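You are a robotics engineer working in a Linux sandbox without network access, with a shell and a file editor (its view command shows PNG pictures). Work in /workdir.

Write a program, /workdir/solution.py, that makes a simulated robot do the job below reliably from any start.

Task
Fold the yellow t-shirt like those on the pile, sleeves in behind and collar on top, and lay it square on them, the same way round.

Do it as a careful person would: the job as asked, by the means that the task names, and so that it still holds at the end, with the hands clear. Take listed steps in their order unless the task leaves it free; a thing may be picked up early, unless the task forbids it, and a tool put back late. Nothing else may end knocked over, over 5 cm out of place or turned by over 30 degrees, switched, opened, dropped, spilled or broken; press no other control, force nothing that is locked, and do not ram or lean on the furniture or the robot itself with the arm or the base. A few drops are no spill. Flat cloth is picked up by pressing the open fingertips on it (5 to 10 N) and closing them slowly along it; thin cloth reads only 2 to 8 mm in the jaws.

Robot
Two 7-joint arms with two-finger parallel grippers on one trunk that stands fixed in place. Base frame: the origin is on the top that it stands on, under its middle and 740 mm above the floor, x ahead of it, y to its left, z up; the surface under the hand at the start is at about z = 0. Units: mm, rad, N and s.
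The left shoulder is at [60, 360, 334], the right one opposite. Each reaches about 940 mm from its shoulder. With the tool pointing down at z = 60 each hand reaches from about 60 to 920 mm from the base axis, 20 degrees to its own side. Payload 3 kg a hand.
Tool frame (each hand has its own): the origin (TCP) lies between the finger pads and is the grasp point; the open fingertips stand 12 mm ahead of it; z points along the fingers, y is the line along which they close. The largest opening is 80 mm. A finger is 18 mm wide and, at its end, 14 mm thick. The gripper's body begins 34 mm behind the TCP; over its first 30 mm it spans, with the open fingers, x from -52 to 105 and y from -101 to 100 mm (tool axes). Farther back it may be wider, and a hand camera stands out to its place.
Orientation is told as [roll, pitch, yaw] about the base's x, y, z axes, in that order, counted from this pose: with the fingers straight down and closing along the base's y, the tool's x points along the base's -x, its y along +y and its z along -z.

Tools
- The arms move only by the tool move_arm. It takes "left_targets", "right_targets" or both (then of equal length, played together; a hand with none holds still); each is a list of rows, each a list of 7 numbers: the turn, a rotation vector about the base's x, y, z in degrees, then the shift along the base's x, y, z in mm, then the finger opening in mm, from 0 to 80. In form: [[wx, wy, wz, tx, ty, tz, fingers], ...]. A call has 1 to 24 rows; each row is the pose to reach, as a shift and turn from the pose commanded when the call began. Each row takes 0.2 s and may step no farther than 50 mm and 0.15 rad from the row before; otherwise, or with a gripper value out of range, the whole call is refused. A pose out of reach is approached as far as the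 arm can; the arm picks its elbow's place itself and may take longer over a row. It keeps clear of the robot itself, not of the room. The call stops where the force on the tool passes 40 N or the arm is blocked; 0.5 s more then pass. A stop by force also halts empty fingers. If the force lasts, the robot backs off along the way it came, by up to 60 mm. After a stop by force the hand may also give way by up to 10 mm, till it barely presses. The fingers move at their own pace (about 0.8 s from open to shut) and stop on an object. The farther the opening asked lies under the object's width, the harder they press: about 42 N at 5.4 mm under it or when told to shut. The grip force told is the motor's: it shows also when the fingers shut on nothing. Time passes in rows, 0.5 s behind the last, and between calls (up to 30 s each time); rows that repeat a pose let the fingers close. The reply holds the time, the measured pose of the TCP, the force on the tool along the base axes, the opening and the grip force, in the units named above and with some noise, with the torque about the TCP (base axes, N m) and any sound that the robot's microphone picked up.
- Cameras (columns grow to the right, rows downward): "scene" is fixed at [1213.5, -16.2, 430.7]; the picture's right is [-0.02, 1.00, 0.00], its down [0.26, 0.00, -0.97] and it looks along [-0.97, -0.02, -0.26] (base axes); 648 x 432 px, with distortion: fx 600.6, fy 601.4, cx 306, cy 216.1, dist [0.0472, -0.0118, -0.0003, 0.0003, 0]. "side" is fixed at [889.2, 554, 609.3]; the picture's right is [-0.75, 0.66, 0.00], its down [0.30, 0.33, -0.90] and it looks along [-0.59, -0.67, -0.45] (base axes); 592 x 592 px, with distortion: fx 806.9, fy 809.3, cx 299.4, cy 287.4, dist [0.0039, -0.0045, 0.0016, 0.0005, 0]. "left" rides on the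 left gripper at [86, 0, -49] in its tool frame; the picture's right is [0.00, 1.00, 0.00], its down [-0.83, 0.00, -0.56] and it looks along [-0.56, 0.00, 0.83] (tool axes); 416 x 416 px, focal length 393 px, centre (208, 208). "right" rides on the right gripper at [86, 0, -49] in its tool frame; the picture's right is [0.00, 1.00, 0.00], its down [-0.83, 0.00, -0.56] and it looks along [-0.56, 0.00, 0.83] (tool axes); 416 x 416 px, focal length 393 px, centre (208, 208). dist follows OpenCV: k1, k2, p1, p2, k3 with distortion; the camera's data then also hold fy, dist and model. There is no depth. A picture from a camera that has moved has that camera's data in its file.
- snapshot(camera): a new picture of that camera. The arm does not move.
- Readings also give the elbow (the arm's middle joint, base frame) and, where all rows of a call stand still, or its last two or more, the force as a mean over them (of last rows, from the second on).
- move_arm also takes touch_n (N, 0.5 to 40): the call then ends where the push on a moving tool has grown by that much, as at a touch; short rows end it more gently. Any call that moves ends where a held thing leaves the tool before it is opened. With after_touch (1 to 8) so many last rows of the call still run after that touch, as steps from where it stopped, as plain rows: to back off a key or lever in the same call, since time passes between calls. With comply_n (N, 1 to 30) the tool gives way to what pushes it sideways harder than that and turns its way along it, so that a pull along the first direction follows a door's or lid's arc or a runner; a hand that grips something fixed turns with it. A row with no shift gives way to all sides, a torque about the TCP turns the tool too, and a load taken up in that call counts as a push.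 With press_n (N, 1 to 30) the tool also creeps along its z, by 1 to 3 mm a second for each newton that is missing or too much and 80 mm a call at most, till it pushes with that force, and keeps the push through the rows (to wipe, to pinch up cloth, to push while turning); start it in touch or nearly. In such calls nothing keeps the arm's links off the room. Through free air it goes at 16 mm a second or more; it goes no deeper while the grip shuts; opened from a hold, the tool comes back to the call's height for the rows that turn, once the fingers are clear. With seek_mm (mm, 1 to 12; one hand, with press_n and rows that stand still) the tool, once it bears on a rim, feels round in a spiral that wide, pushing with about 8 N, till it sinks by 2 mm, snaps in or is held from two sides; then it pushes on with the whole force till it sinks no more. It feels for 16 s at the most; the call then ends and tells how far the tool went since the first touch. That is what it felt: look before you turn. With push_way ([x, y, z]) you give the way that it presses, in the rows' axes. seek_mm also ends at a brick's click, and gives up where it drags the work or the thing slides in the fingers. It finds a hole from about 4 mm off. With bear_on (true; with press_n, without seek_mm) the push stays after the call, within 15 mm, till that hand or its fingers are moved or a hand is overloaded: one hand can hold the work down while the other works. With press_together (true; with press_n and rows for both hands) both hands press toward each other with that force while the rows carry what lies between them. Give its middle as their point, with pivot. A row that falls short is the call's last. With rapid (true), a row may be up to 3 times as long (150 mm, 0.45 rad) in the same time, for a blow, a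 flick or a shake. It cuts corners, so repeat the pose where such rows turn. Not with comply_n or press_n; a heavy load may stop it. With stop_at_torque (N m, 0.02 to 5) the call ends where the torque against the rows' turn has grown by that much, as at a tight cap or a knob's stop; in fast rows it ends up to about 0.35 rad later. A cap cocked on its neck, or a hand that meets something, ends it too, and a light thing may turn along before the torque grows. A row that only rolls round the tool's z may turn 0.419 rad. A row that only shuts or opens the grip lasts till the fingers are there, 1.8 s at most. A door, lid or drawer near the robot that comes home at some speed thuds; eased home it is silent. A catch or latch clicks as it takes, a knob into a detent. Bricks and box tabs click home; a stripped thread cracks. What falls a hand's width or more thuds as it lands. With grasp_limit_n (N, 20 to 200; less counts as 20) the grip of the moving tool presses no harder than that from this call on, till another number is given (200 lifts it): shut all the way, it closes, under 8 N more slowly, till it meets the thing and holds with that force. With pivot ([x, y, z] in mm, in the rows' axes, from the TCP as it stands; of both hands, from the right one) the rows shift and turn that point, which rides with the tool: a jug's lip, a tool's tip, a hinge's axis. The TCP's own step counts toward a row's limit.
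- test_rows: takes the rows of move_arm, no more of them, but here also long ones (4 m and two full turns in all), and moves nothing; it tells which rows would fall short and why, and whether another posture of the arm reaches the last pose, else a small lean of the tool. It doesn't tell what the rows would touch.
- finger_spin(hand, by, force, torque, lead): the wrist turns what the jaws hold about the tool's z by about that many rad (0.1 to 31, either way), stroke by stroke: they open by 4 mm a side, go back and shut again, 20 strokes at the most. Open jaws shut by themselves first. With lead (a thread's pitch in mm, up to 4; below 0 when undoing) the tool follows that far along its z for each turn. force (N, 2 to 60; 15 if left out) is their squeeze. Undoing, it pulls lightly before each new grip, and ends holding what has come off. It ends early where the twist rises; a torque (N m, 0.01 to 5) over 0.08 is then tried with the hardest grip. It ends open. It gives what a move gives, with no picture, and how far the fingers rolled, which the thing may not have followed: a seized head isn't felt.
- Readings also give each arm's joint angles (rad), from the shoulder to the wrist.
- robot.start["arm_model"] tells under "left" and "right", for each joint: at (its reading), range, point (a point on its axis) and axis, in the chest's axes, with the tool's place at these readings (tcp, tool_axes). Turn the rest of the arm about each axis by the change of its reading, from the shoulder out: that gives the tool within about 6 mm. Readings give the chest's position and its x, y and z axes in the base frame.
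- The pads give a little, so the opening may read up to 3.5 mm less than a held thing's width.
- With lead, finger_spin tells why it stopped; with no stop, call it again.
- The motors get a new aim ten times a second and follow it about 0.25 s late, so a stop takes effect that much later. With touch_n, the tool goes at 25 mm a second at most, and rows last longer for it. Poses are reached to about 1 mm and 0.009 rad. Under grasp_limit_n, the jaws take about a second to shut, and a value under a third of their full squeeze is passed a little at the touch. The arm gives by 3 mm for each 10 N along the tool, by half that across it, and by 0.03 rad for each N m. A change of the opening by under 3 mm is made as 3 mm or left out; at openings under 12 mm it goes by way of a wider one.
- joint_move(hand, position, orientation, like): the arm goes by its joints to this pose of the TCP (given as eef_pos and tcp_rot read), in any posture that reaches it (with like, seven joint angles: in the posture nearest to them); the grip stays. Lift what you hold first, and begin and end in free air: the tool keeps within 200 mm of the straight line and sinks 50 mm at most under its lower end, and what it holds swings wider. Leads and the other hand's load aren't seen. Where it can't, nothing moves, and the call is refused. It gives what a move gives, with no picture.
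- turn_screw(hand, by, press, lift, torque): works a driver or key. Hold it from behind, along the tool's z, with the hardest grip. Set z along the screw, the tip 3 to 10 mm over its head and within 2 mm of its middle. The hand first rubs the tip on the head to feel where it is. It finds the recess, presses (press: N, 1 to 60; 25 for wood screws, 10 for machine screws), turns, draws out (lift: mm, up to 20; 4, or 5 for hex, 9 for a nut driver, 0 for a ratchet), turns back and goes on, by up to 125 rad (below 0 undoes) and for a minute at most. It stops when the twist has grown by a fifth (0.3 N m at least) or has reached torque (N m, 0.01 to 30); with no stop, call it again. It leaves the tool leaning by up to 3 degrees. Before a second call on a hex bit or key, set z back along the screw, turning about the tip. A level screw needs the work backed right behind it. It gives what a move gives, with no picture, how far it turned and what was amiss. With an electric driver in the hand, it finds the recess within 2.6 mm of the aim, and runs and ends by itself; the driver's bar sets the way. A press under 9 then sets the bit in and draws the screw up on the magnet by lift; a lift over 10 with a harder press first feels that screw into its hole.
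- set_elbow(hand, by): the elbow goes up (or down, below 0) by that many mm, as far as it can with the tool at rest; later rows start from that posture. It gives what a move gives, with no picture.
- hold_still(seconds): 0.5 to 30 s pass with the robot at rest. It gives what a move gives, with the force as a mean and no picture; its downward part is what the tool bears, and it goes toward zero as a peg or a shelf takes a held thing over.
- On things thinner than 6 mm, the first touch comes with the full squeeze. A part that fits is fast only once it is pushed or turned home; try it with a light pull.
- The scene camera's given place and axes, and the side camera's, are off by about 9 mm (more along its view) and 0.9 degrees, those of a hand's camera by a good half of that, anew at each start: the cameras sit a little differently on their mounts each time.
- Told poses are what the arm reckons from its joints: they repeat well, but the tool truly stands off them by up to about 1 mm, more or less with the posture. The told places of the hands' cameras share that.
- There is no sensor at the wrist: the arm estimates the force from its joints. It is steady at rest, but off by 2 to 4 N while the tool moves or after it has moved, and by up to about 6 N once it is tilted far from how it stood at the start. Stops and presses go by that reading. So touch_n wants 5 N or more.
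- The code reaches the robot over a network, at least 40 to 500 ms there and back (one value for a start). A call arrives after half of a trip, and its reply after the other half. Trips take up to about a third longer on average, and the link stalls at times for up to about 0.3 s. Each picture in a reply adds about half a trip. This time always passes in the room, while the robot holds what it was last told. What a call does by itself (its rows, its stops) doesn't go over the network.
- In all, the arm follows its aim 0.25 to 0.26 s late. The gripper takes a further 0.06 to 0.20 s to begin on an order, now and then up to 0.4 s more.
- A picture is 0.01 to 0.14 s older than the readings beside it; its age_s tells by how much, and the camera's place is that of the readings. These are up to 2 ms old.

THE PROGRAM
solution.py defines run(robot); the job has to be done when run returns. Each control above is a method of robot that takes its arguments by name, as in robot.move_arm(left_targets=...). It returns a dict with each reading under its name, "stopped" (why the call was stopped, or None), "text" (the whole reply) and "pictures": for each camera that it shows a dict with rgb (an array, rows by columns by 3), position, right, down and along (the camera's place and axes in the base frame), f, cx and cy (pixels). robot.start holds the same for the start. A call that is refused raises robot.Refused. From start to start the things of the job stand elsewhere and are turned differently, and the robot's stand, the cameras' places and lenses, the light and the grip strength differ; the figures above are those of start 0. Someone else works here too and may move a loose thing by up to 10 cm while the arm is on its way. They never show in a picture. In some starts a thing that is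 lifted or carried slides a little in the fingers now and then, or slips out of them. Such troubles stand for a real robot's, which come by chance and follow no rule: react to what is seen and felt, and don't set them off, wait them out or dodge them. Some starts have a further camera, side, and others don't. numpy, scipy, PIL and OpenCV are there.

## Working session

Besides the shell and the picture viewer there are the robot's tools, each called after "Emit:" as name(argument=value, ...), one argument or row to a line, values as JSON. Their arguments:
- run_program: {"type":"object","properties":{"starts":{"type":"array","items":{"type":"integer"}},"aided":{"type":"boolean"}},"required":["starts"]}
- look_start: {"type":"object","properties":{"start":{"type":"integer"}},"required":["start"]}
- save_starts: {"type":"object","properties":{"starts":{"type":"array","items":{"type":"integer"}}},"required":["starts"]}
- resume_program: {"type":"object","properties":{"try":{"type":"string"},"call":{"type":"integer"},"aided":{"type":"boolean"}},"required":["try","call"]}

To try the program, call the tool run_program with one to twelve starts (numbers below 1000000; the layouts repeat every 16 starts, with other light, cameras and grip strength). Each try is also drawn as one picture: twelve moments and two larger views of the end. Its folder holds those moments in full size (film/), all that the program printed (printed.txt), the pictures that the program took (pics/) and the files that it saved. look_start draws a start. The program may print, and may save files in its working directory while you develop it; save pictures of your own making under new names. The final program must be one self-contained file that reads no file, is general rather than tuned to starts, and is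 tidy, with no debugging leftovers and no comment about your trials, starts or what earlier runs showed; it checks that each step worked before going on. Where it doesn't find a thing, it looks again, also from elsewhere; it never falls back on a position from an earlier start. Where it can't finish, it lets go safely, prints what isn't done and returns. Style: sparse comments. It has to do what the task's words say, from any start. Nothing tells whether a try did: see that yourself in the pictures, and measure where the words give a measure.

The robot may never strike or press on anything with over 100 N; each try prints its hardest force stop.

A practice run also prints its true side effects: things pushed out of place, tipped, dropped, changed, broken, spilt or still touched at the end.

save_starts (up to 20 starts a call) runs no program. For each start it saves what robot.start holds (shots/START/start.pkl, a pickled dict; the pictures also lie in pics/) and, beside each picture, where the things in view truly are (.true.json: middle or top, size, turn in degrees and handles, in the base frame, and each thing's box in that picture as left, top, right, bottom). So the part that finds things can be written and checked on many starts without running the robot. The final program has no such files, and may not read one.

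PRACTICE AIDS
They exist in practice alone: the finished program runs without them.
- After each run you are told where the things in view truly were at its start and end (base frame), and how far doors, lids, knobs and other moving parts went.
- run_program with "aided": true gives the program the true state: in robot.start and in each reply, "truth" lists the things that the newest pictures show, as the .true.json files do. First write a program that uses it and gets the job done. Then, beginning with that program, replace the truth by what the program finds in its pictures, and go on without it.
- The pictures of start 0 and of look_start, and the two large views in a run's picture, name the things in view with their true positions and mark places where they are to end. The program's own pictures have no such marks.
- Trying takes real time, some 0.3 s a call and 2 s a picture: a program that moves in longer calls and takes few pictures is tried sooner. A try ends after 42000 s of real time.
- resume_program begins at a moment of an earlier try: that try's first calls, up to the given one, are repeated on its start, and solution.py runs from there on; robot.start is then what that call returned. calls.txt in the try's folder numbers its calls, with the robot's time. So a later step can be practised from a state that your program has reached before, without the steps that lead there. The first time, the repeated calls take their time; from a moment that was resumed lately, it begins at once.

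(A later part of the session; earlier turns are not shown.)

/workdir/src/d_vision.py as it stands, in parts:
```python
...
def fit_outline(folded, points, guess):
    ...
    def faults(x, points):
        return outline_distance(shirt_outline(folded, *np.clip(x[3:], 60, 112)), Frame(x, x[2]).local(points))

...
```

```bash
cd /workdir && cat src/e_moves.py src/f_job.py
```

```text
# The moves, as rows of goals

# edge: a point on the cloth's edge; normal: the bearing out of it; side: where the camera stands out
Hold = namedtuple("Hold", "edge normal side apart")
# depth: the inner finger's distance from the edge; roll, curl: the lean as the fingers start and go on closing
Nip = namedtuple("Nip", "width depth roll curl start press least")
Transfer = namedtuple("Transfer", "nip pinch carry lay release")
# spots: where to press for a given way; effort: the cost of a degree of turn; pull: the least shift for it
Sliding = namedtuple("Sliding", "spots z turns effort pull")
SIDE_NIP = Nip(32, 23, 3, 0, 6, 7, 1.0)
END_NIP = Nip(44, 32, 3, 3, 9, 8, 1.0)
PACKET_NIP = Nip(66, 51, 7, 8, 16, 8, 6.0)
# folds creep inward as they are laid: the first more than the second, at the shoulder more than at the hem
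CREASES = {1: 100.0, -1: 96.0}
SIDES = tuple(CREASES)
CREASE_SLANT = 2.2
HALF_CREASE = 15.0
END_HOLD = 72.0
TOUCH_DOWN = -77.0
LAY_SLACK = 14.0
# after opening: distance swept on, change of height, part of the lean that is left, part of the opening
SWEEP_OFF = ((6, 0, 0.7, 0.6), (14, -2, 0.35, 1), (22, -4, 0, 1), (34, -4, 0, 1), (46, -4, 0, 1), (58, -4, 0, 1),
             (66, 10, 0, 1))
STROKE_OFF = ((7, 2, 16, 22), (15, 3, 10, 38), (24, 3, 5, 38), (38, 2, 5, 38), (52, 2, 5, 38), (66, 2, 5, 38),
              (80, 2, 5, 38), (92, 6, 5, 38), (96, 20, 5, 38))


def stance(hold, tip, lean, grip, give):
    rot = leaned(upright(hold.normal - 90 * hold.side), hold.normal, lean)
    return Goal(tip, leaned(rot, hold.normal + 90 * hold.side, hold.apart), grip, give)


def gripped(hold, nip, part=1.0):
    """Where the fingertips' middle is as they close; the inner finger stays in its place."""
    return hold.edge - heading(hold.normal) * (nip.depth - nip.width / 2 * (1 - part) - 2.5 * part)


def pinch_rows(holds, nip):
    return [{hand: stance(hold, gripped(hold, nip, t) + UP * nip.start, nip.roll + nip.curl * t * t,
                          nip.width * (1 - t), EXACT) for hand, hold in holds.items()}
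            for t in (0, *steps(int((nip.width - 2) / 4.5)), 1)]


def fold(holds, nip, crease, height, leans, count):
    """Lays the held edge over the line through crease's origin along its u axis."""
    carry, release = [{} for _ in range(count)], [{} for _ in SWEEP_OFF]
    for hand, hold in holds.items():
        u, v = crease.local(gripped(hold, nip))
        swing = -2 * wrapped(hold.normal - crease.yaw - 90 * np.sign(v))
        for row, t in zip(carry, steps(count)):
            tip = crease.at(u, v * np.cos(np.pi * t), 3 + 0.82 * abs(v) * np.sin(np.pi * t) + (height - 3) * t)
            now = hold._replace(normal=hold.normal + swing * t)
            row[hand] = stance(now, tip, (nip.roll + nip.curl) * (1 - t) - leans[hand] * t, 0, LOOSE)
        for row, (along, lift, lean, grip) in zip(release, SWEEP_OFF):
            lift *= (height - 11) / 7 if lift < 0 else 1
            shift = UP * lift - heading(now.normal) * along
            row[hand] = stance(now, tip + shift, -leans[hand] * lean, 30 * grip, SWEEP)
    return Transfer(nip, pinch_rows(holds, nip), carry, [], release)


def hold_at(cloth, u, v, normal, side, apart=0):
    return Hold(cloth.frame.at(*cloth.edge(u, v, normal)), cloth.frame.yaw + normal, side, apart)


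def deeper(nip, misses):
    return nip._replace(width=nip.width + 4 * misses, depth=nip.depth + 3 * misses)


def side_folds(shirt, sign, misses=0):
    """The ways to fold the side with that sign of v, held by its hem corner and its cuff."""
    slack = 0.2 * max(215 - abs(shirt.edge(78, sign * 225, sign * 121.7)[1]), 0)  # of a cuff that has flopped in
    crease = Frame(shirt.frame.at(0, sign * (CREASES[sign] - slack)), shirt.frame.yaw + sign * CREASE_SLANT)
    for (hem, cuff), sides in itertools.product((HANDS, HANDS[::-1]), itertools.product((1, -1), repeat=2)):
        holds = {hem: hold_at(shirt, -172, sign * 150, sign * 90, sides[0]),
                 cuff: hold_at(shirt, 78, sign * 225, sign * 121.7, sides[1])}
        yield fold(holds, deeper(SIDE_NIP, misses), crease, 18, {hem: 10, cuff: 20}, 12)


def end_holds(cloth, u):
    """Both hands side by side on the collar end, their cameras turned away from each other."""
    left = 1 if cloth.frame.axes[1, 1] > 0 else -1
    return {hand: hold_at(cloth, u, side * END_HOLD, 0, side, 6) for hand, side in zip(HANDS, (left, -left))}


def half_folds(strip, misses=0):
    ends = [strip.edge(u, side * END_HOLD, normal)[0] for u, normal in ((184, 0), (-200, 180)) for side in (1, -1)]
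    crease = Frame(strip.frame.at(np.mean(ends) + HALF_CREASE), strip.frame.yaw + 90)
    yield fold(end_holds(strip, 184), deeper(END_NIP, misses), crease, 25, dict.fromkeys(HANDS, 20), 20)


def carries(cloth, pile, misses=0):
    """Hangs the packet by its collar end, sets its fold down on the pile and lays the rest forward."""
    packet, half = cloth.frame, cloth.outline[:, 0].max()
    nip, holds = deeper(PACKET_NIP, misses), end_holds(cloth, half - 8)
    hang = half + np.mean([packet.local(hold.edge)[0] for hold in holds.values()]) - nip.depth

    def pair(frame, z, lean, grip=0.0, give=LOOSE):
        return {hand: stance(hold._replace(normal=frame.yaw), frame.at(0, hold.side * END_HOLD, z), lean, grip, give)
                for hand, hold in holds.items()}

    def bow(t, straight):
        return straight * t + (1 - straight) * np.array([np.sin(t * np.pi / 2), 1 - np.cos(t * np.pi / 2)])

    top, start = PILE_TOP + hang + 28, packet.moved(hang - half)
    carry = []
    for t in steps(12):
        up, back = bow(t - np.sin(2 * np.pi * t) / 12, 0.7)
        lean = (nip.roll + nip.curl) * (1 - t) + 25 * t
        carry.append(pair(start.moved(-0.9 * hang * back), 8 + (top - 8) * up, lean))
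    start, over = start.moved(-0.9 * hang), Frame(pile.at(TOUCH_DOWN), packet.yaw + wrapped(pile.yaw - packet.yaw))
    carry += [pair(start.toward(over, t - np.sin(2 * np.pi * t) / 8), top, 25 + 5 * t) for t in (*steps(22), 1, 1)]
    lay = [pair(over, top - 14, 30), pair(over, top - 28, 30)]
    for t in steps(13):
        ahead, down = bow(t, 0.5)
        end = over.moved((hang - LAY_SLACK) * ahead)
        lay.append(pair(end, PILE_TOP + hang + (18 - hang) * down, 30 - 10 * t))
    release = [pair(end.moved(along), PILE_TOP + 18 + lift, lean, grip, SWEEP if along < 20 else FADING)
               for along, lift, lean, grip in STROKE_OFF]
    yield Transfer(nip, pinch_rows(holds, nip), carry, lay, release)


def key_rows(transfer):
    return [transfer.pinch[0], transfer.pinch[-1], *transfer.carry[1::2], *transfer.lay[::2], *transfer.release[::3],
            *rise(transfer.release[-1])[1::2]]


def sliding(folded):
    """A strip is stiff enough to turn on the spot; a spread shirt rucks unless it is pulled by its leading parts."""
    if len(folded) == 2:
        return Sliding(lambda way: ((140, 0), (-150, 0)), 9, range(-75, 76, 15), 0.04, 0)
    spots = [(u, sign * (20 if sign in folded else v)) for u, v in ((120, 125), (-150, 100)) for sign in SIDES]
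    return Sliding(lambda way: sorted(spots, key=lambda spot: -way @ spot)[:2], 6, (0, 12, -12, 25, -25), 0.12, 4)


def slides(arms, start, goal, spots, z):
    """The ways to slide the cloth from start to goal under open fingers that press on these spots."""
    count = int(max(abs(goal.yaw - start.yaw) / 6, np.linalg.norm(goal.origin - start.origin) / 14)) + 1
    frames, middle = [start.toward(goal, t) for t in (0, *steps(count))], start.toward(goal, 0.5)
    for hands in itertools.permutations(HANDS, len(spots)):
        for rolls in itertools.product((-45, 20, -110), repeat=len(spots)):
            yaws = [bearing(middle.at(*spot) - arms[hand].shoulder) - arms[hand].mirror * roll - middle.yaw
                    for hand, spot, roll in zip(hands, spots, rolls)]
            yield [{hand: Goal(frame.at(*spot, z), upright(frame.yaw + yaw), OPEN, LEVEL)
                    for hand, spot, yaw in zip(hands, spots, yaws)} for frame in frames]


def pats(packet, z):
    """The ways to pat the packet flat with the open fingers of one hand."""
    for lean, hand, turn in itertools.product((0, 20, 35), HANDS, (0, 180, 90, -90)):
        frame = Frame(packet.origin, packet.yaw + turn)
        rot = leaned(upright(frame.yaw), frame.yaw, lean)
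        yield [{hand: Goal(frame.at(u, v, z + lift), rot, OPEN, LEVEL)}
               for u in (52, 0, -52) for v in (30, -30) for lift in (36, 36, 18, 6, 0, 0, 0, 18, 36)]


def sparse_rows(rows):
    return [*rows[::3], rows[-1], *rise(rows[-1])[1::2]]


# The job

SURVEY = (("left", (440, 400), 720), ("left", (430, 0), 620), ("right", (440, -400), 720), ("right", (430, 0), 620))
TRIES = 4


class Job:
    def __init__(self, robot):
        self.robot = robot
        self.driver = Driver(robot)
        self.planner = self.driver.planner
        self.errors = {hand: np.zeros(6) for hand in HANDS}
        self.views = []

    def picture(self, hand):
        return View(self.robot.snapshot(camera=hand)["pictures"][hand], self.driver.opening(hand), self.errors[hand])

    def look(self, target, height, hand=None, rolls=(-45, -100, 20, -150)):
        """A picture from straight above the target."""
        hand = hand or HANDS[int(target[1] < 0)]
        arm, found = self.planner.arms[hand], []
        for roll in rolls:
            yaw = bearing(np.subtract(target[:2], arm.shoulder[:2])) - arm.mirror * roll
            rot = leaned(upright(yaw), yaw, CAMERA_TILT)
            tip = np.array([*target[:2], height]) - rot @ (CAMERA_PLACE - UP * TIP)
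            found.append(self.planner.posture({hand: Goal(tip, rot, OPEN, (15.0, 3.0, 3.0, 10.0))}, self.driver.rest))
            if found[-1][1] < 2:
                break
        self.driver.go_to(min(found, key=lambda item: item[1])[0], [hand])
        self.driver.set_grips({hand: OPEN})
        self.views.append(self.picture(hand))
        return self.views[-1]

    def search(self, colour, views=None):
        views = views or [self.look(target, height, hand) for hand, target, height in SURVEY]
        seen = np.vstack([view.points(opened(getattr(view, colour), 9), 10, 2) for view in views])
        return np.median(seen, axis=0) if len(seen) > 100 else None

    def find(self, colour, near, height, z):
        """A view that shows the whole of a thing, and the points of its edge."""
        for attempt in range(6):
            near = self.search(colour) if near is None else near
            if near is None:
                continue
            view = self.look(near, min(height + 40 * attempt, 700), rolls=np.roll((-45, -100, 20, -150), -attempt))
            pixels, whole = view.rim(getattr(view, colour))
            points = view.ground(pixels, z)
            if whole:
                return view, points
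            near = (points.min(0) + points.max(0)) / 2 if len(points) > 60 and attempt != 2 else None
        raise Trouble(f"the {colour} shirt is not to be seen")

    def find_folded(self, colour, near, z):
        view, points = self.find(colour, near, 410 + z, z)
        return folded_shirt(view, colour, points, z)

    def find_pile(self, near=None):
        near = self.planner.pile.frame.origin if self.planner.pile else near
        self.planner.pile = Box(self.find_folded("blue", near, PILE_TOP - 8).frame, PILE_HALF, PILE_TOP)
        return self.planner.pile.frame

    def get_bearings(self):
        """Finds the shirt, the pile and the table's edges, and calibrates the hand cameras on the shirt."""
        self.driver.park()
        survey = [self.look(target, height, hand) for hand, target, height in SURVEY]
        near = self.search("yellow", survey)
        for _ in range(TRIES):
            shirt = match((), self.find("yellow", near, 600, 2)[1], range(0, 360, 10))[0].frame
            near = shirt.at(15)
            for hand in HANDS:
                views = [self.look(near, height, hand, rolls) for height, rolls in (
                    (600, (-140, -160)), (540, (-45, -70)), (600, (50, 25)))]
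                self.errors[hand][:], misfit = calibrate(views, shirt)
                if misfit > 3:
                    self.errors[hand][:] = 0
                    break
            else:
                break
        else:
            raise Trouble("the yellow shirt does not lie spread out")
        pile = self.find_pile(self.search("blue", survey))
        top, floor = (np.vstack([view.points(getattr(view, kind), 0, 8) for view in self.views])
                      for kind in ("table", "floor"))
        floor = floor[(np.linalg.norm(pile.local(floor), axis=1) > 170) & (np.linalg.norm(floor, axis=1) > 100)]
        self.planner.table = find_table(top, floor, near)
        return shirt

    def locate(self, guess, *choices):
        """The shirt near the guess, and which choice of folded sides it fits."""
        points = self.find("yellow", guess.at(10), 580, 4)[1]
        (shirt, stray), folded = min(((match(folded, points, (guess.yaw, guess.yaw + 25, guess.yaw - 25)), folded)
                                      for folded in choices), key=lambda item: item[0][1])
        if stray > 30:
            raise Trouble("the shirt has rucked up")
        return shirt, folded

    def in_place(self, hands, colour, polygon, z):
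        """Whether what the hands see of a thing still lies within its outline."""
        views = [self.picture(hand) for hand in hands]
        points = np.vstack([view.points(opened(getattr(view, colour), 7), z, 4) for view in views])
        outside = outline_distance(polygon, points)
        return (outside < 150).sum() < 50 or (outside[outside < 150] > 15).mean() < 0.03

    def best_way(self, ways, keys=key_rows, limit=70.0):
        """Cost, way and the posture to begin it from, for the way that the arms manage best."""
        best = np.inf, None, None
        for way in ways:
            cost, above = self.planner.rehearse(keys(way), self.driver.rest, min(limit, best[0]))
            if cost < best[0]:
                best = cost, way, above
            if cost < 1:
                break
        return best

    def room(self, cloth, frame):
        """How much room the cloth would have to spare there."""
        points = frame.world(cloth.outline[::10])
        bases = [np.linalg.norm(points - arm.shoulder[:2], axis=1) - 150 for arm in self.planner.arms.values()]
        return np.min([-self.planner.table.distance(points) - 20, self.planner.pile.distance(points) - 20,
                       np.linalg.norm(points, axis=1) - 90, *bases])

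    def station(self, cloth, places, tasks, spots, z, good):
        """The cheapest of the places from which the tasks can be done, with the slide that leads there."""
        here, limit, best = cloth.frame, 60.0, None
        least = min(self.room(cloth, here), 0) - 2
        for effort, place in sorted(places, key=lambda item: item[0]):
            if effort >= limit - good:
                break
            if min(self.room(cloth, here.toward(place, t)) for t in steps(12)) < least:
                continue
            cost, slide = 0.0, (0.0, None, None)
            for ways in tasks(cloth._replace(frame=place)):
                if cost < np.inf:
                    cost = max(cost, self.best_way(ways, limit=limit - effort)[0])
            if cost < np.inf and place is not here:
                ways = slides(self.planner.arms, here, place, spots(here.local(place.origin)), z)
                slide = self.best_way(ways, sparse_rows, limit - effort)
            if max(cost, slide[0]) + effort < limit:
                limit, best = max(cost, slide[0]) + effort, (place, *slide[1:])
        if best is None:
            raise Trouble("the arms find no place to work on the shirt")
        return best

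    def approach(self, cloth, row, above, z):
        """Brings the hands close over a row, and tells whether the cloth still lies where it was seen."""
        if not self.driver.go_to(above, list(row)):
            return False
        self.driver.set_grips({hand: goal.grip for hand, goal in row.items()})
        return self.driver.move(rise(row)[-2:0:-1]) and self.in_place(list(row), "yellow", cloth.border(10), z + 5)

    def slide(self, cloth, rows, above, z):
        if self.approach(cloth, rows[0], above, z):
            self.driver.rub([*rows, rows[-1]], 7)
        self.driver.lift(list(rows[0]))

    def holding(self, least):
        return all(self.driver.opening(hand) > least for hand in HANDS)

    def carry(self, way):
        """Pinches the cloth, moves it and lets go. If that fails it is put back, but for a fold that is half over."""
        driver, nip, pile = self.driver, way.nip, self.planner.pile
        if driver.rub(way.pinch, nip.press) and self.holding(nip.least):
            arrived, at = driver.move(way.carry), driver.nearest(way.carry)
            if not self.holding(1.0):
                go_on = not arrived and not way.lay and at >= len(way.carry) / 2
            else:
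                go_on = arrived and (not way.lay or self.in_place(HANDS, "blue", pile.corners(), pile.top))
            if go_on:
                driver.move(([] if arrived else way.carry[at:]) + way.lay + way.release)
                return True
            driver.move([*way.carry[at::-1], way.pinch[-1]])
        if driver.now("left").tip[2] < 50:
            driver.move(way.pinch[::-2] + way.pinch[:1])
        return False

    def perform(self, cloth, ways, z):
        _, way, above = self.best_way(ways)
        done = bool(way) and self.approach(cloth, way.pinch[0], above, z) and self.carry(way)
        self.let_go()
        return done

    def bring(self, shirt, folded, misses, tasks):
        """Slides the shirt until the tasks can be done where it lies; after misses it rather tries elsewhere."""
        handling = sliding(folded)
        self.find_pile()
        for attempt in range(3):
            here = shirt.frame
            places = [(0.0 if attempt else 3.0 * misses ** 2, here)]
            for x, y, turn in itertools.product(range(-150, 151, 30), range(-150, 151, 50), handling.turns):
                effort = 3 + 2 * attempt + np.hypot(x, y) / 35 + abs(turn) * handling.effort
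                if (x or y or turn) and np.hypot(x, y) >= abs(turn) * handling.pull:
                    places.append((effort, Frame(here.origin + (x, y, 0), here.yaw + turn)))
            place, rows, above = self.station(shirt, places, tasks, handling.spots, handling.z, 2)
            if rows is None:
                break
            self.slide(shirt, rows, above, handling.z)
            shirt = self.locate(place, folded)[0]
        return shirt

    def fold_sides(self, guess):
        def tasks(shirt):
            return [side_folds(shirt, sign) for sign in SIDES if sign not in folded]

        shirt, folded = self.locate(guess, ())
        for sign in SIDES:
            for misses in range(TRIES):
                if misses or not folded:
                    shirt = self.bring(shirt, folded, misses, tasks)
                self.perform(shirt, side_folds(shirt, sign, misses), 4)
                shirt, folded = self.locate(shirt.frame, folded, (*folded, sign))
                if sign in folded:
                    break
            else:
                raise Trouble("the sides are not folded in")
        return shirt

    def fold_in_half(self, strip):
        for misses in range(TRIES):
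            strip = self.bring(strip, SIDES, misses, lambda strip: [half_folds(strip)])
            self.perform(strip, half_folds(strip, misses), 6)
            points = self.find("yellow", strip.frame.at(-50), 500, 10)[1]
            if np.ptp(strip.frame.local(points)[:, 0]) < 250:
                return middle_of(points)
            strip = self.locate(strip.frame, SIDES)[0]
        raise Trouble("the shirt is not folded in half")

    def lay_on_pile(self, near):
        misses = 0
        for attempt in range(2 + TRIES):
            pile = self.find_pile()
            packet = self.find_folded("yellow", near, 10)
            here = packet.frame
            places = [(abs(wrapped(here.yaw - pile.yaw)) / 15, here)]
            for x, y, turn in itertools.product((340, 400, 460), (-140, -70, 0, 70, 140), (0, 20, -20, 40, -40)):
                effort = 3 + 2 * attempt + abs(turn) / 15 + np.linalg.norm(pile.local((x, y))) / 200
                places.append((effort, Frame((x, y), here.yaw + wrapped(pile.yaw + turn - here.yaw))))
            place, rows, above = self.station(packet, places, lambda packet: [carries(packet, pile)],
                                              lambda way: ((0, 0),), 16, 4)
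            near = place.origin
            if rows:
                self.slide(packet, rows, above, 10)
            elif self.perform(packet, carries(packet, pile, min(misses, 3)), 10):
                return
            else:
                misses += 1
        raise Trouble("the shirt is not on the pile")

    def find_on_pile(self):
        return self.find_folded("yellow", self.planner.pile.frame.origin, PILE_TOP + 8)

    def square_up(self):
        pile = self.planner.pile.frame
        for attempt in range(3):
            packet = self.find_on_pile()
            here, corners = packet.frame, CORNERS * packet.outline.max(0)
            if attempt == 2 or np.abs(pile.local(here.world(corners)) - corners).max() < 16:
                return packet
            goal = Frame(pile.origin, here.yaw + wrapped(pile.yaw - here.yaw))
            ways = slides(self.planner.arms, here, goal, ((0, 0),), PILE_TOP + 16)
            _, rows, above = self.best_way(ways, sparse_rows, 15)
            if rows:
                self.slide(packet, rows, above, PILE_TOP + 8)

    def smooth(self, packet):
        _, rows, above = self.best_way(pats(packet.frame, PILE_TOP + 13), sparse_rows, 15)
        if rows:
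            if self.approach(packet, rows[0], above, PILE_TOP + 8):
                self.driver.move(rows)
            self.driver.lift(list(rows[0]))

    def check(self):
        packet, pile = self.find_on_pile(), self.planner.pile
        border = pile.frame.local(packet.border())
        excess = np.array([border.max(0), -border.min(0)]) - pile.half
        turn = wrapped(packet.frame.yaw - pile.frame.yaw)
        if np.abs([*excess, excess.sum(0)]).max() > 25 or abs(turn) > 15:
            raise Trouble("the shirt does not lie square on the pile")

    def let_go(self):
        self.driver.set_grips({hand: max(self.driver.grip[hand], 30) for hand in HANDS})
        self.driver.lift(HANDS)

    def withdraw(self):
        if min(self.driver.now(hand).tip[2] for hand in HANDS) < HOVER - 20:
            self.let_go()
        self.driver.park()


def run(robot):
    job = Job(robot)
    try:
        try:
            job.lay_on_pile(job.fold_in_half(job.fold_sides(job.get_bearings())))
            job.smooth(job.square_up())
            job.check()
        finally:
            job.withdraw()
    except (Trouble, robot.Refused) as trouble:
        print("Not finished:", trouble)
```

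```bash
cd /workdir && cp -r src src_024 && sed -i 's/np.clip(x\[3:\], 60, 112)/np.clip(x[3:], 75, 112)/' src/d_vision.py && sed -i 's/(along > -100) \& (along < 30)/(along > -135) \& (along < 30)/' src/a_geometry.py && diff -r src src_024; cat dev/t1.py | head -50; ./mk.sh && tail -15 solution.py && grep -n "truth\|open(\|pickle\|imwrite" solution.py
```

```text
diff -r src/a_geometry.py src_024/a_geometry.py
103c103
<         near = along[(np.abs(across) < 3) & (along > -135) & (along < 30)]
---
>         near = along[(np.abs(across) < 3) & (along > -100) & (along < 30)]
diff -r src/d_vision.py src_024/d_vision.py
85c85
<         return outline_distance(shirt_outline(folded, *np.clip(x[3:], 75, 112)), Frame(x, x[2]).local(points))
---
>         return outline_distance(shirt_outline(folded, *np.clip(x[3:], 60, 112)), Frame(x, x[2]).local(points))
import sys,glob,pickle,re
exec(''.join(open(f).read() for f in sorted(glob.glob('/workdir/src/*.py'))))
np.set_printoptions(suppress=True,precision=1)
S=pickle.load(open('/workdir/runs/022_start910/seen.pkl','rb'))
for f in ((),(1,)):
    c,s=match(f,S[5]['points'],(-19,6,-44)); print(f,c.frame.origin,c.frame.yaw,s,c.edge(78,225,121.7),c.edge(-172,150,90))
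for st in (193,207,208):
    S=pickle.load(open(f'/workdir/runs/022_start{st}/seen.pkl','rb'))
    for e in S:
        if e['where']=='fold_sides':
            print(st,[round(match(f,e['points'],range(0,360,10))[1],1) for f in ((),(1,),(1,-1))])
            self.let_go()
        self.driver.park()


def run(robot):
    job = Job(robot)
    try:
        try:
            job.lay_on_pile(job.fold_in_half(job.fold_sides(job.get_bearings())))
            job.smooth(job.square_up())
            job.check()
        finally:
            job.withdraw()
    except (Trouble, robot.Refused) as trouble:
        print("Not finished:", trouble)
```

Emit:
run_program(
  starts=[1008,1009,1010,1011,1012,1013,1014,1015,1016,1017,1018,1019],
  aided=false,
)

```text
start 1008: the program ran to its end; ended at 369 s after 179 calls; force stops 0; side effects: none; picture: runs/025_start1008/film.png
truly, at the start (base frame, mm): yellow t-shirt middle [302.0, -37.0, 2.0], its own corners (two of the hem, then the upper outer ends) [[298.0, -291.0, 2.0], [58.0, -109.0, 2.0], [180.0, 183.0, 3.0], [546.0, -95.0, 3.0]], the middle of its top edge [411.0, 107.0, 2.0], 100% lying open; folded t-shirt middle [476.0, -429.0, 30.0], turned -80.0 degrees; folded t-shirt middle [474.0, -425.0, 10.0], turned -82.0 degrees
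truly, at the end (base frame, mm): yellow t-shirt middle [464.0, -432.0, 52.0], its own corners (two of the hem, then the upper outer ends) [[557.0, -382.0, 55.0], [567.0, -459.0, 55.0], [447.0, -385.0, 58.0], [452.0, -416.0, 45.0]], the middle of its top edge [552.0, -412.0, 55.0], 29% lying open; folded t-shirt middle [476.0, -429.0, 30.0], turned -80.0 degrees; folded t-shirt middle [474.0, -425.0, 10.0], turned -82.0 degrees

start 1009: the program ran to its end; ended at 428 s after 185 calls; force stops 0; side effects: none; picture: runs/025_start1009/film.png
truly, at the start (base frame, mm): yellow t-shirt middle [396.0, -105.0, 2.0], its own corners (two of the hem, then the upper outer ends) [[161.0, -202.0, 2.0], [233.0, 90.0, 2.0], [549.0, 94.0, 3.0], [439.0, -353.0, 3.0]], the middle of its top edge [571.0, -148.0, 2.0], 100% lying open; folded t-shirt middle [279.0, -448.0, 30.0], turned -90.0 degrees; folded t-shirt middle [284.0, -443.0, 10.0], turned -93.0 degrees
truly, at the end (base frame, mm): yellow t-shirt middle [265.0, -445.0, 52.0], its own corners (two of the hem, then the upper outer ends) [[361.0, -408.0, 48.0], [356.0, -482.0, 49.0], [269.0, -403.0, 60.0], [265.0, -392.0, 50.0]], the middle of its top edge [355.0, -444.0, 49.0], 28% lying open; folded t-shirt middle [279.0, -448.0, 30.0], turned -90.0 degrees; folded t-shirt middle [284.0, -443.0, 10.0], turned -93.0 degrees

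start 1010: the program ran to its end; ended at 417 s after 178 calls; force stops 0; side effects: none; picture: runs/025_start1010/film.png
truly, at the start (base frame, mm): yellow t-shirt middle [273.0, -49.0, 2.0], its own corners (two of the hem, then the upper outer ends) [[317.0, -299.0, 2.0], [47.0, -166.0, 3.0], [111.0, 144.0, 3.0], [524.0, -60.0, 3.0]], the middle of its top edge [353.0, 113.0, 2.0], 100% lying open; folded t-shirt middle [491.0, -379.0, 30.0], turned -22.0 degrees; folded t-shirt middle [485.0, -370.0, 10.0], turned -24.0 degrees
truly, at the end (base frame, mm): yellow t-shirt middle [485.0, -387.0, 52.0], its own corners (two of the hem, then the upper outer ends) [[494.0, -283.0, 49.0], [562.0, -312.0, 48.0], [466.0, -353.0, 52.0], [468.0, -378.0, 45.0]], the middle of its top edge [513.0, -302.0, 50.0], 28% lying open; folded t-shirt middle [491.0, -379.0, 30.0], turned -22.0 degrees; folded t-shirt middle [485.0, -370.0, 10.0], turned -24.0 degrees

start 1011: the program ran to its end; ended at 394 s after 165 calls; force stops 0; side effects: none; picture: runs/025_start1011/film.png
truly, at the start (base frame, mm): yellow t-shirt middle [277.0, 1.0, 2.0], its own corners (two of the hem, then the upper outer ends) [[463.0, 175.0, 2.0], [498.0, -124.0, 3.0], [204.0, -239.0, 3.0], [150.0, 218.0, 3.0]], the middle of its top edge [98.0, -20.0, 2.0], 100% lying open; folded t-shirt middle [402.0, 322.0, 30.0], turned 67.0 degrees
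truly, at the end (base frame, mm): yellow t-shirt middle [410.0, 316.0, 51.0], its own corners (two of the hem, then the upper outer ends) [[320.0, 333.0, 54.0], [344.0, 395.0, 47.0], [376.0, 297.0, 61.0], [394.0, 363.0, 49.0]], the middle of its top edge [322.0, 340.0, 51.0], 28% lying open; folded t-shirt middle [402.0, 322.0, 30.0], turned 67.0 degrees; folded t-shirt middle [399.0, 320.0, 10.0], turned 64.0 degrees

start 1012: the program ran to its end; ended at 285 s after 148 calls; force stops 0; side effects: none; picture: runs/025_start1012/film.png
truly, at the start (base frame, mm): yellow t-shirt middle [411.0, -51.0, 2.0], its own corners (two of the hem, then the upper outer ends) [[253.0, -250.0, 2.0], [173.0, 40.0, 3.0], [447.0, 198.0, 3.0], [569.0, -246.0, 3.0]], the middle of its top edge [584.0, -3.0, 2.0], 100% lying open; folded t-shirt middle [279.0, -441.0, 30.0], turned -58.0 degrees; folded t-shirt middle [279.0, -436.0, 10.0], turned -61.0 degrees
truly, at the end (base frame, mm): yellow t-shirt middle [270.0, -447.0, 51.0], its own corners (two of the hem, then the upper outer ends) [[336.0, -362.0, 49.0], [381.0, -429.0, 50.0], [262.0, -445.0, 59.0], [263.0, -450.0, 46.0]], the middle of its top edge [347.0, -398.0, 49.0], 28% lying open; folded t-shirt middle [279.0, -441.0, 30.0], turned -58.0 degrees; folded t-shirt middle [279.0, -436.0, 10.0], turned -61.0 degrees

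start 1013: the program ran to its end; ended at 348 s after 150 calls; force stops 0; side effects: none; picture: runs/025_start1013/film.png
truly, at the start (base frame, mm): yellow t-shirt middle [424.0, -41.0, 2.0], its own corners (two of the hem, then the upper outer ends) [[243.0, -220.0, 2.0], [199.0, 78.0, 3.0], [490.0, 201.0, 3.0], [557.0, -254.0, 3.0]], the middle of its top edge [602.0, -15.0, 2.0], 100% lying open; folded t-shirt middle [316.0, -510.0, 30.0], turned -112.0 degrees; folded t-shirt middle [319.0, -508.0, 10.0], turned -114.0 degrees
truly, at the end (base frame, mm): yellow t-shirt middle [309.0, -506.0, 52.0], its own corners (two of the hem, then the upper outer ends) [[411.0, -512.0, 48.0], [380.0, -576.0, 48.0], [335.0, -480.0, 59.0], [312.0, -488.0, 46.0]], the middle of its top edge [396.0, -531.0, 52.0], 28% lying open; folded t-shirt middle [316.0, -510.0, 30.0], turned -112.0 degrees; folded t-shirt middle [319.0, -508.0, 10.0], turned -114.0 degrees

start 1014: the program ran to its end; ended at 337 s after 157 calls; force stops 0; side effects: none; picture: runs/025_start1014/film.png
truly, at the start (base frame, mm): yellow t-shirt middle [431.0, 19.0, 2.0], its own corners (two of the hem, then the upper outer ends) [[265.0, -174.0, 2.0], [197.0, 119.0, 3.0], [477.0, 266.0, 3.0], [581.0, -182.0, 3.0]], the middle of its top edge [606.0, 60.0, 2.0], 100% lying open; folded t-shirt middle [391.0, -389.0, 30.0], turned -77.0 degrees; folded t-shirt middle [395.0, -379.0, 10.0], turned -79.0 degrees
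truly, at the end (base frame, mm): yellow t-shirt middle [383.0, -393.0, 52.0], its own corners (two of the hem, then the upper outer ends) [[467.0, -342.0, 51.0], [481.0, -406.0, 52.0], [394.0, -361.0, 64.0], [378.0, -375.0, 45.0]], the middle of its top edge [469.0, -358.0, 52.0], 28% lying open; folded t-shirt middle [391.0, -389.0, 30.0], turned -77.0 degrees; folded t-shirt middle [395.0, -379.0, 10.0], turned -79.0 degrees

start 1015: the program ran to its end; ended at 396 s after 191 calls; force stops 0; side effects: none; picture: runs/025_start1015/film.png
truly, at the start (base frame, mm): yellow t-shirt middle [353.0, 19.0, 2.0], its own corners (two of the hem, then the upper outer ends) [[159.0, -145.0, 2.0], [138.0, 155.0, 3.0], [437.0, 256.0, 3.0], [470.0, -203.0, 3.0]], the middle of its top edge [532.0, 32.0, 2.0], 100% lying open; folded t-shirt middle [340.0, -435.0, 30.0], turned -68.0 degrees; folded t-shirt middle [342.0, -424.0, 10.0], turned -71.0 degrees
truly, at the end (base frame, mm): yellow t-shirt middle [332.0, -439.0, 52.0], its own corners (two of the hem, then the upper outer ends) [[403.0, -381.0, 49.0], [430.0, -437.0, 48.0], [339.0, -402.0, 63.0], [318.0, -410.0, 49.0]], the middle of its top edge [416.0, -397.0, 43.0], 28% lying open; folded t-shirt middle [340.0, -435.0, 30.0], turned -68.0 degrees; folded t-shirt middle [342.0, -424.0, 10.0], turned -71.0 degrees

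start 1016: the program ran to its end; ended at 457 s after 205 calls; force stops 0; side effects: none; picture: runs/025_start1016/film.png
truly, at the start (base frame, mm): yellow t-shirt middle [263.0, -52.0, 2.0], its own corners (two of the hem, then the upper outer ends) [[501.0, 38.0, 2.0], [420.0, -252.0, 3.0], [104.0, -246.0, 3.0], [228.0, 197.0, 3.0]], the middle of its top edge [90.0, -3.0, 2.0], 100% lying open; folded t-shirt middle [430.0, 268.0, 30.0], turned 84.0 degrees; folded t-shirt middle [425.0, 264.0, 10.0], turned 81.0 degrees
truly, at the end (base frame, mm): yellow t-shirt middle [443.0, 266.0, 53.0], its own corners (two of the hem, then the upper outer ends) [[350.0, 262.0, 56.0], [350.0, 304.0, 54.0], [409.0, 240.0, 65.0], [468.0, 254.0, 50.0]], the middle of its top edge [354.0, 264.0, 60.0], 26% lying open; folded t-shirt middle [430.0, 268.0, 30.0], turned 84.0 degrees; folded t-shirt middle [425.0, 264.0, 10.0], turned 81.0 degrees

start 1017: the program ran to its end; ended at 391 s after 182 calls; force stops 1, the hardest at 55 N; side effects: none; picture: runs/025_start1017/film.png
truly, at the start (base frame, mm): yellow t-shirt middle [319.0, -53.0, 2.0], its own corners (two of the hem, then the upper outer ends) [[559.0, 30.0, 2.0], [469.0, -258.0, 3.0], [153.0, -242.0, 3.0], [291.0, 197.0, 3.0]], the middle of its top edge [147.0, 1.0, 2.0], 100% lying open; folded t-shirt middle [441.0, 273.0, 30.0], turned 82.0 degrees; folded t-shirt middle [436.0, 269.0, 10.0], turned 80.0 degrees
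truly, at the end (base frame, mm): yellow t-shirt middle [453.0, 268.0, 53.0], its own corners (two of the hem, then the upper outer ends) [[352.0, 251.0, 51.0], [363.0, 303.0, 58.0], [435.0, 225.0, 60.0], [457.0, 232.0, 50.0]], the middle of its top edge [361.0, 275.0, 50.0], 26% lying open; folded t-shirt middle [441.0, 273.0, 30.0], turned 82.0 degrees; folded t-shirt middle [436.0, 269.0, 10.0], turned 80.0 degrees

start 1018: the program ran to its end; ended at 409 s after 176 calls; force stops 0; side effects: none; picture: runs/025_start1018/film.png
truly, at the start (base frame, mm): yellow t-shirt middle [370.0, -83.0, 2.0], its own corners (two of the hem, then the upper outer ends) [[268.0, -315.0, 2.0], [117.0, -55.0, 3.0], [343.0, 167.0, 3.0], [573.0, -231.0, 3.0]], the middle of its top edge [526.0, 8.0, 2.0], 100% lying open; folded t-shirt middle [253.0, -545.0, 30.0], turned -115.0 degrees; folded t-shirt middle [256.0, -543.0, 10.0], turned -117.0 degrees
truly, at the end (base frame, mm): yellow t-shirt middle [251.0, -541.0, 52.0], its own corners (two of the hem, then the upper outer ends) [[354.0, -550.0, 48.0], [316.0, -621.0, 51.0], [263.0, -503.0, 63.0], [265.0, -529.0, 45.0]], the middle of its top edge [336.0, -574.0, 51.0], 29% lying open; folded t-shirt middle [253.0, -545.0, 30.0], turned -115.0 degrees; folded t-shirt middle [256.0, -543.0, 10.0], turned -117.0 degrees

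start 1019: the program ran to its end; ended at 396 s after 182 calls; force stops 1, the hardest at 52 N; side effects: none; picture: runs/025_start1019/film.png
truly, at the start (base frame, mm): yellow t-shirt middle [297.0, -39.0, 2.0], its own corners (two of the hem, then the upper outer ends) [[112.0, -214.0, 2.0], [75.0, 85.0, 3.0], [369.0, 202.0, 3.0], [425.0, -255.0, 3.0]], the middle of its top edge [475.0, -17.0, 2.0], 100% lying open; folded t-shirt middle [285.0, -442.0, 30.0], turned -62.0 degrees; folded t-shirt middle [286.0, -434.0, 10.0], turned -65.0 degrees
truly, at the end (base frame, mm): yellow t-shirt middle [278.0, -447.0, 51.0], its own corners (two of the hem, then the upper outer ends) [[349.0, -371.0, 49.0], [387.0, -441.0, 53.0], [281.0, -406.0, 55.0], [253.0, -435.0, 46.0]], the middle of its top edge [354.0, -390.0, 47.0], 28% lying open; folded t-shirt middle [285.0, -442.0, 30.0], turned -62.0 degrees; folded t-shirt middle [286.0, -434.0, 10.0], turned -65.0 degrees
```

```bash
cd /workdir && for d in runs/025_*; do echo "$d: $(cat $d/printed.txt | tr '\n' ' ')"; done; ls runs/025_start1008 runs/025_start1008/pics | tail -70; cat dev/obl.py; cat dev/fin.py
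```

```text
runs/025_start1008: 
runs/025_start1009: 
runs/025_start1010: 
runs/025_start1011: 
runs/025_start1012: 
runs/025_start1013: 
runs/025_start1014: 
runs/025_start1015: 
runs/025_start1016: 
runs/025_start1017: 
runs/025_start1018: 
runs/025_start1019: 
025_left.json
025_left.png
029_right.json
029_right.png
032_right.json
032_right.png
034_right.json
034_right.png
037_right.json
037_right.png
039_right.json
039_right.png
042_right.json
042_right.png
049_right.json
049_right.png
050_left.json
050_left.png
061_right.json
061_right.png
070_left.json
070_left.png
071_right.json
071_right.png
086_right.json
086_right.png
094_right.json
094_right.png
095_left.json
095_left.png
109_right.json
109_right.png
111_right.json
111_right.png
118_left.json
118_left.png
119_right.json
119_right.png
130_right.json
130_right.png
137_left.json
137_left.png
138_right.json
138_right.png
153_right.json
153_right.png
155_right.json
155_right.png
157_right.json
157_right.png
163_left.json
163_left.png
173_right.json
173_right.png
175_right.json
175_right.png
182_left.json
182_left.png
183_right.json
183_right.png
192_left.json
192_left.png
193_right.json
193_right.png
201_right.json
201_right.png
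204_right.json
204_right.png
211_right.json
211_right.png
import cv2,glob,numpy as np,sys,json
ims=[]
for d in sys.argv[1:]:
    fs=sorted(glob.glob(f'/workdir/runs/{d}/film/*')); im=cv2.imread(fs[-1]); ims.append(cv2.resize(im,(640,int(640*im.shape[0]/im.shape[1])))[:420])
ims=[cv2.copyMakeBorder(i,0,420-len(i),0,0,0) for i in ims]
while len(ims)%3: ims.append(ims[0]*0)
cv2.imwrite('/workdir/view/a.png',np.vstack([np.hstack(ims[i:i+3]) for i in range(0,len(ims),3)]))
# usage: fin.py RUN [H]: last view of the packet on the pile, in the pile's frame, with the pile's box
import sys; A=sys.argv; sys.argv=['x']; __name__='x'
exec(open('/workdir/dev/sv.py').read())
H=int(A[2]) if len(A)>2 else 400; ims=[]
for f in sorted(glob.glob(f'/workdir/runs/{A[1]}_start*/seen.pkl'),key=lambda f:int(f.split('start')[1].split('/')[0])):
    S=[e for e in pickle.load(open(f,'rb')) if 'square' in e['where'] or 'check' in e['where']]
    if not S: continue
    for e in ([S[0],S[-1]] if len(A)>3 else S[-1:]):
        im,F=ortho(e,e['pile'][0],e['pile'][1],140,280/H); im=cv2.resize(im,(H,H)); k=H/280
        cv2.rectangle(im,(int(H/2-90*k),int(H/2-100*k)),(int(H/2+90*k),int(H/2+100*k)),(255,0,255),1)
        cv2.putText(im,f.split('/')[-2],(3,14),0,.5,(255,0,255),1); ims.append(im)
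n=1900//H//2*2
ims+=[ims[0]*0]*(-len(ims)%n)
cv2.imwrite('/workdir/view/a.png',np.vstack([np.hstack(ims[i:i+n]) for i in range(0,len(ims),n)]))
```

View /workdir/runs/025_start1016/film.png

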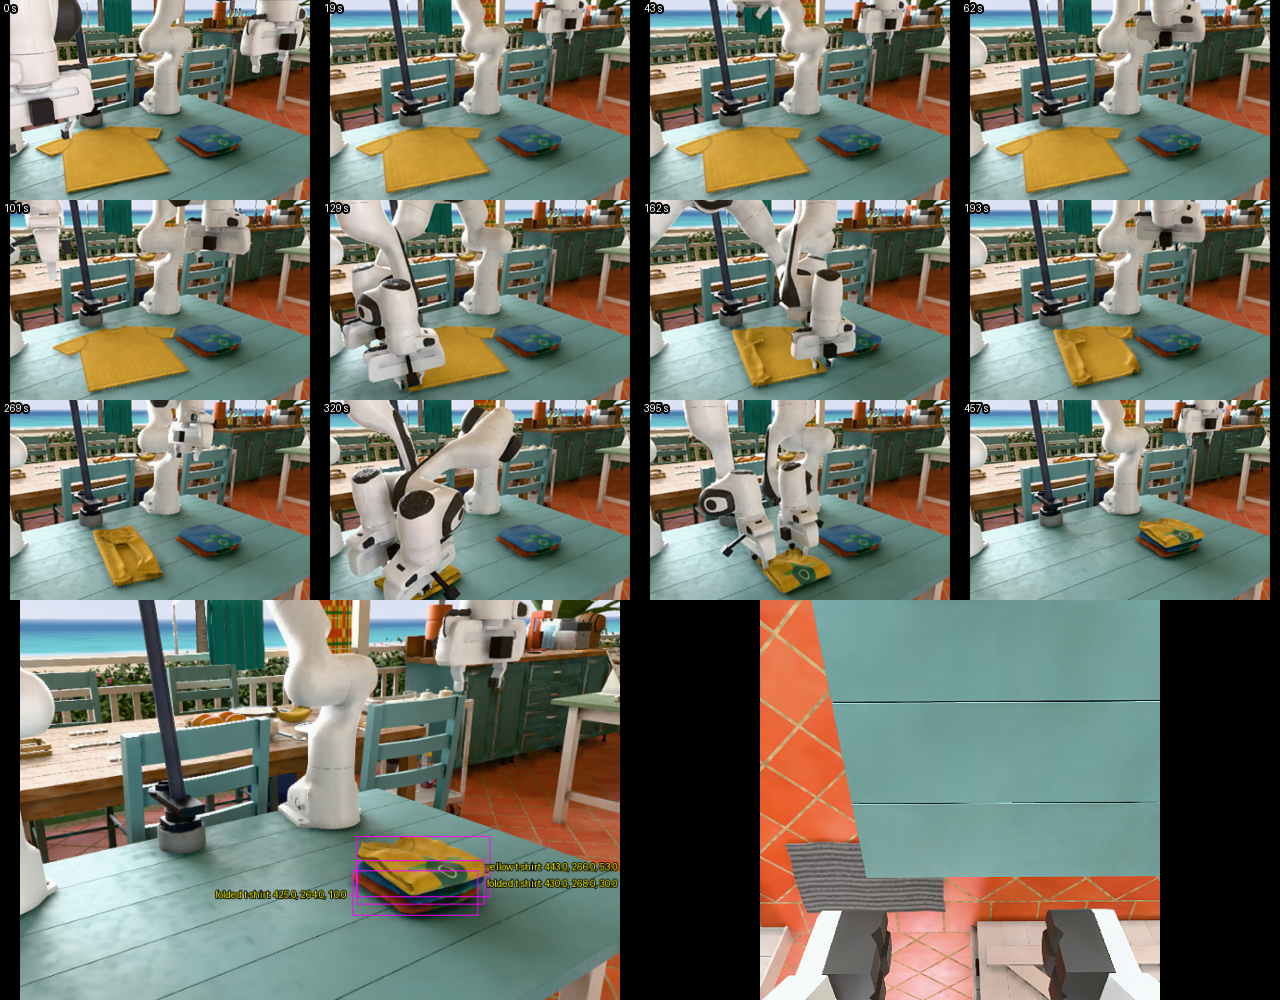

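```bash
cd /workdir && ls runs/025_start1008 && cat runs/025_start1008/pics/211_right.json && sed -n 1,40p runs/025_start1008/calls.txt | cut -c1-200; cat dev/sv.py
```

```text
calls.txt
film
film.png
pics
printed.txt
solution.py
{"position": [476.3, -431.5, 457.1], "right": [-0.5795, 0.815, -0.0021], "down": [0.8149, 0.5795, 0.005], "along": [0.0053, 0.0013, -1.0], "f": 393.4, "cx": 208.0, "cy": 208.0, "age_s": 0.08}1 1.7 s joint_move
2 3.5 s joint_move
3 6.5 s joint_move
4 6.6 s snapshot
5 9.6 s joint_move
6 9.7 s snapshot
7 13.2 s joint_move
8 16.2 s joint_move
9 16.3 s snapshot
10 19.3 s joint_move
11 19.4 s snapshot
12 22.2 s joint_move
13 22.3 s snapshot
14 25.4 s joint_move
15 28.7 s joint_move
16 28.8 s snapshot
17 32.4 s joint_move
18 32.5 s snapshot
19 35.2 s joint_move
20 35.3 s snapshot
21 38.1 s joint_move
22 41.4 s joint_move
23 41.5 s snapshot
24 44.4 s joint_move
25 44.5 s snapshot
26 47.0 s joint_move
27 47.1 s snapshot
28 49.9 s joint_move
29 50.0 s snapshot
30 53.5 s joint_move
31 53.6 s snapshot
32 56.1 s joint_move
33 56.2 s snapshot
34 87.8 s joint_move
35 90.3 s joint_move
36 94.2 s move_arm
37 95.7 s move_arm
38 95.8 s snapshot
39 96.0 s snapshot
40 97.3 s move_arm
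# usage: sv.py RUN starts [filter] : ortho montage of what the program saw
import pickle,sys,glob
exec("".join(open(f).read() for f in sorted(glob.glob('/workdir/src/[a-e]*.py'))))
def ortho(e,c,yaw,half,s):
    p=e['picture']; err=e['error']
    ax=np.array([p['right'],p['down'],p['along']]); R=Rotation.from_rotvec(err[:3]).as_matrix()@ax; o=np.array(p['position'])+err[3:]@ax
    g=np.arange(half,-half,-s); U,V=np.meshgrid(g,g,indexing='ij'); F=Frame(c,yaw)
    P=np.dstack([F.world(np.dstack([U,V])),np.full(U.shape,e['z'])]); d=(P-o)@R.T
    uv=(d[...,:2]/d[...,2:]*p['f']+(p['cx'],p['cy'])-0.5).astype(np.float32)
    return cv2.remap(p['rgb'],uv[...,0],uv[...,1],cv2.INTER_CUBIC)[...,::-1].copy(),F
if __name__=="__main__":
    run=sys.argv[1]; rows=[]; H=int(sys.argv[4]) if len(sys.argv)>4 else 300
    for st in sys.argv[2].split(','):
        S=pickle.load(open(f'/workdir/runs/{run}_start{st}/seen.pkl','rb'))
        S=[(i,e) for i,e in enumerate(S) if e['colour']=='yellow' and 'get_b' not in e['where'] and (len(sys.argv)<4 or any(k in e['where'] for k in sys.argv[3].split(',')))]
        S=S[-(1900//H):] if len(sys.argv)>5 else S[:1900//H]
        ims=[]
        for i,e in S:
            b=cv2.minAreaRect(e['points'].astype(np.float32)); half=max(b[1])/2+25
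            im,F=ortho(e,b[0],b[2],half,2*half/H); im=cv2.resize(im,(H,H))
            cv2.putText(im,f"{st}:{i} {e['where'][-14:]} {b[1][0]:.0f}x{b[1][1]:.0f}",(3,14),0,.42,(255,0,255),1); ims.append(im)
        if ims: rows.append(np.hstack(ims))
    W=max(r.shape[1] for r in rows)
    cv2.imwrite('/workdir/view/a.png',np.vstack([np.pad(r,((0,0),(0,W-r.shape[1]),(0,0))) for r in rows]))
```

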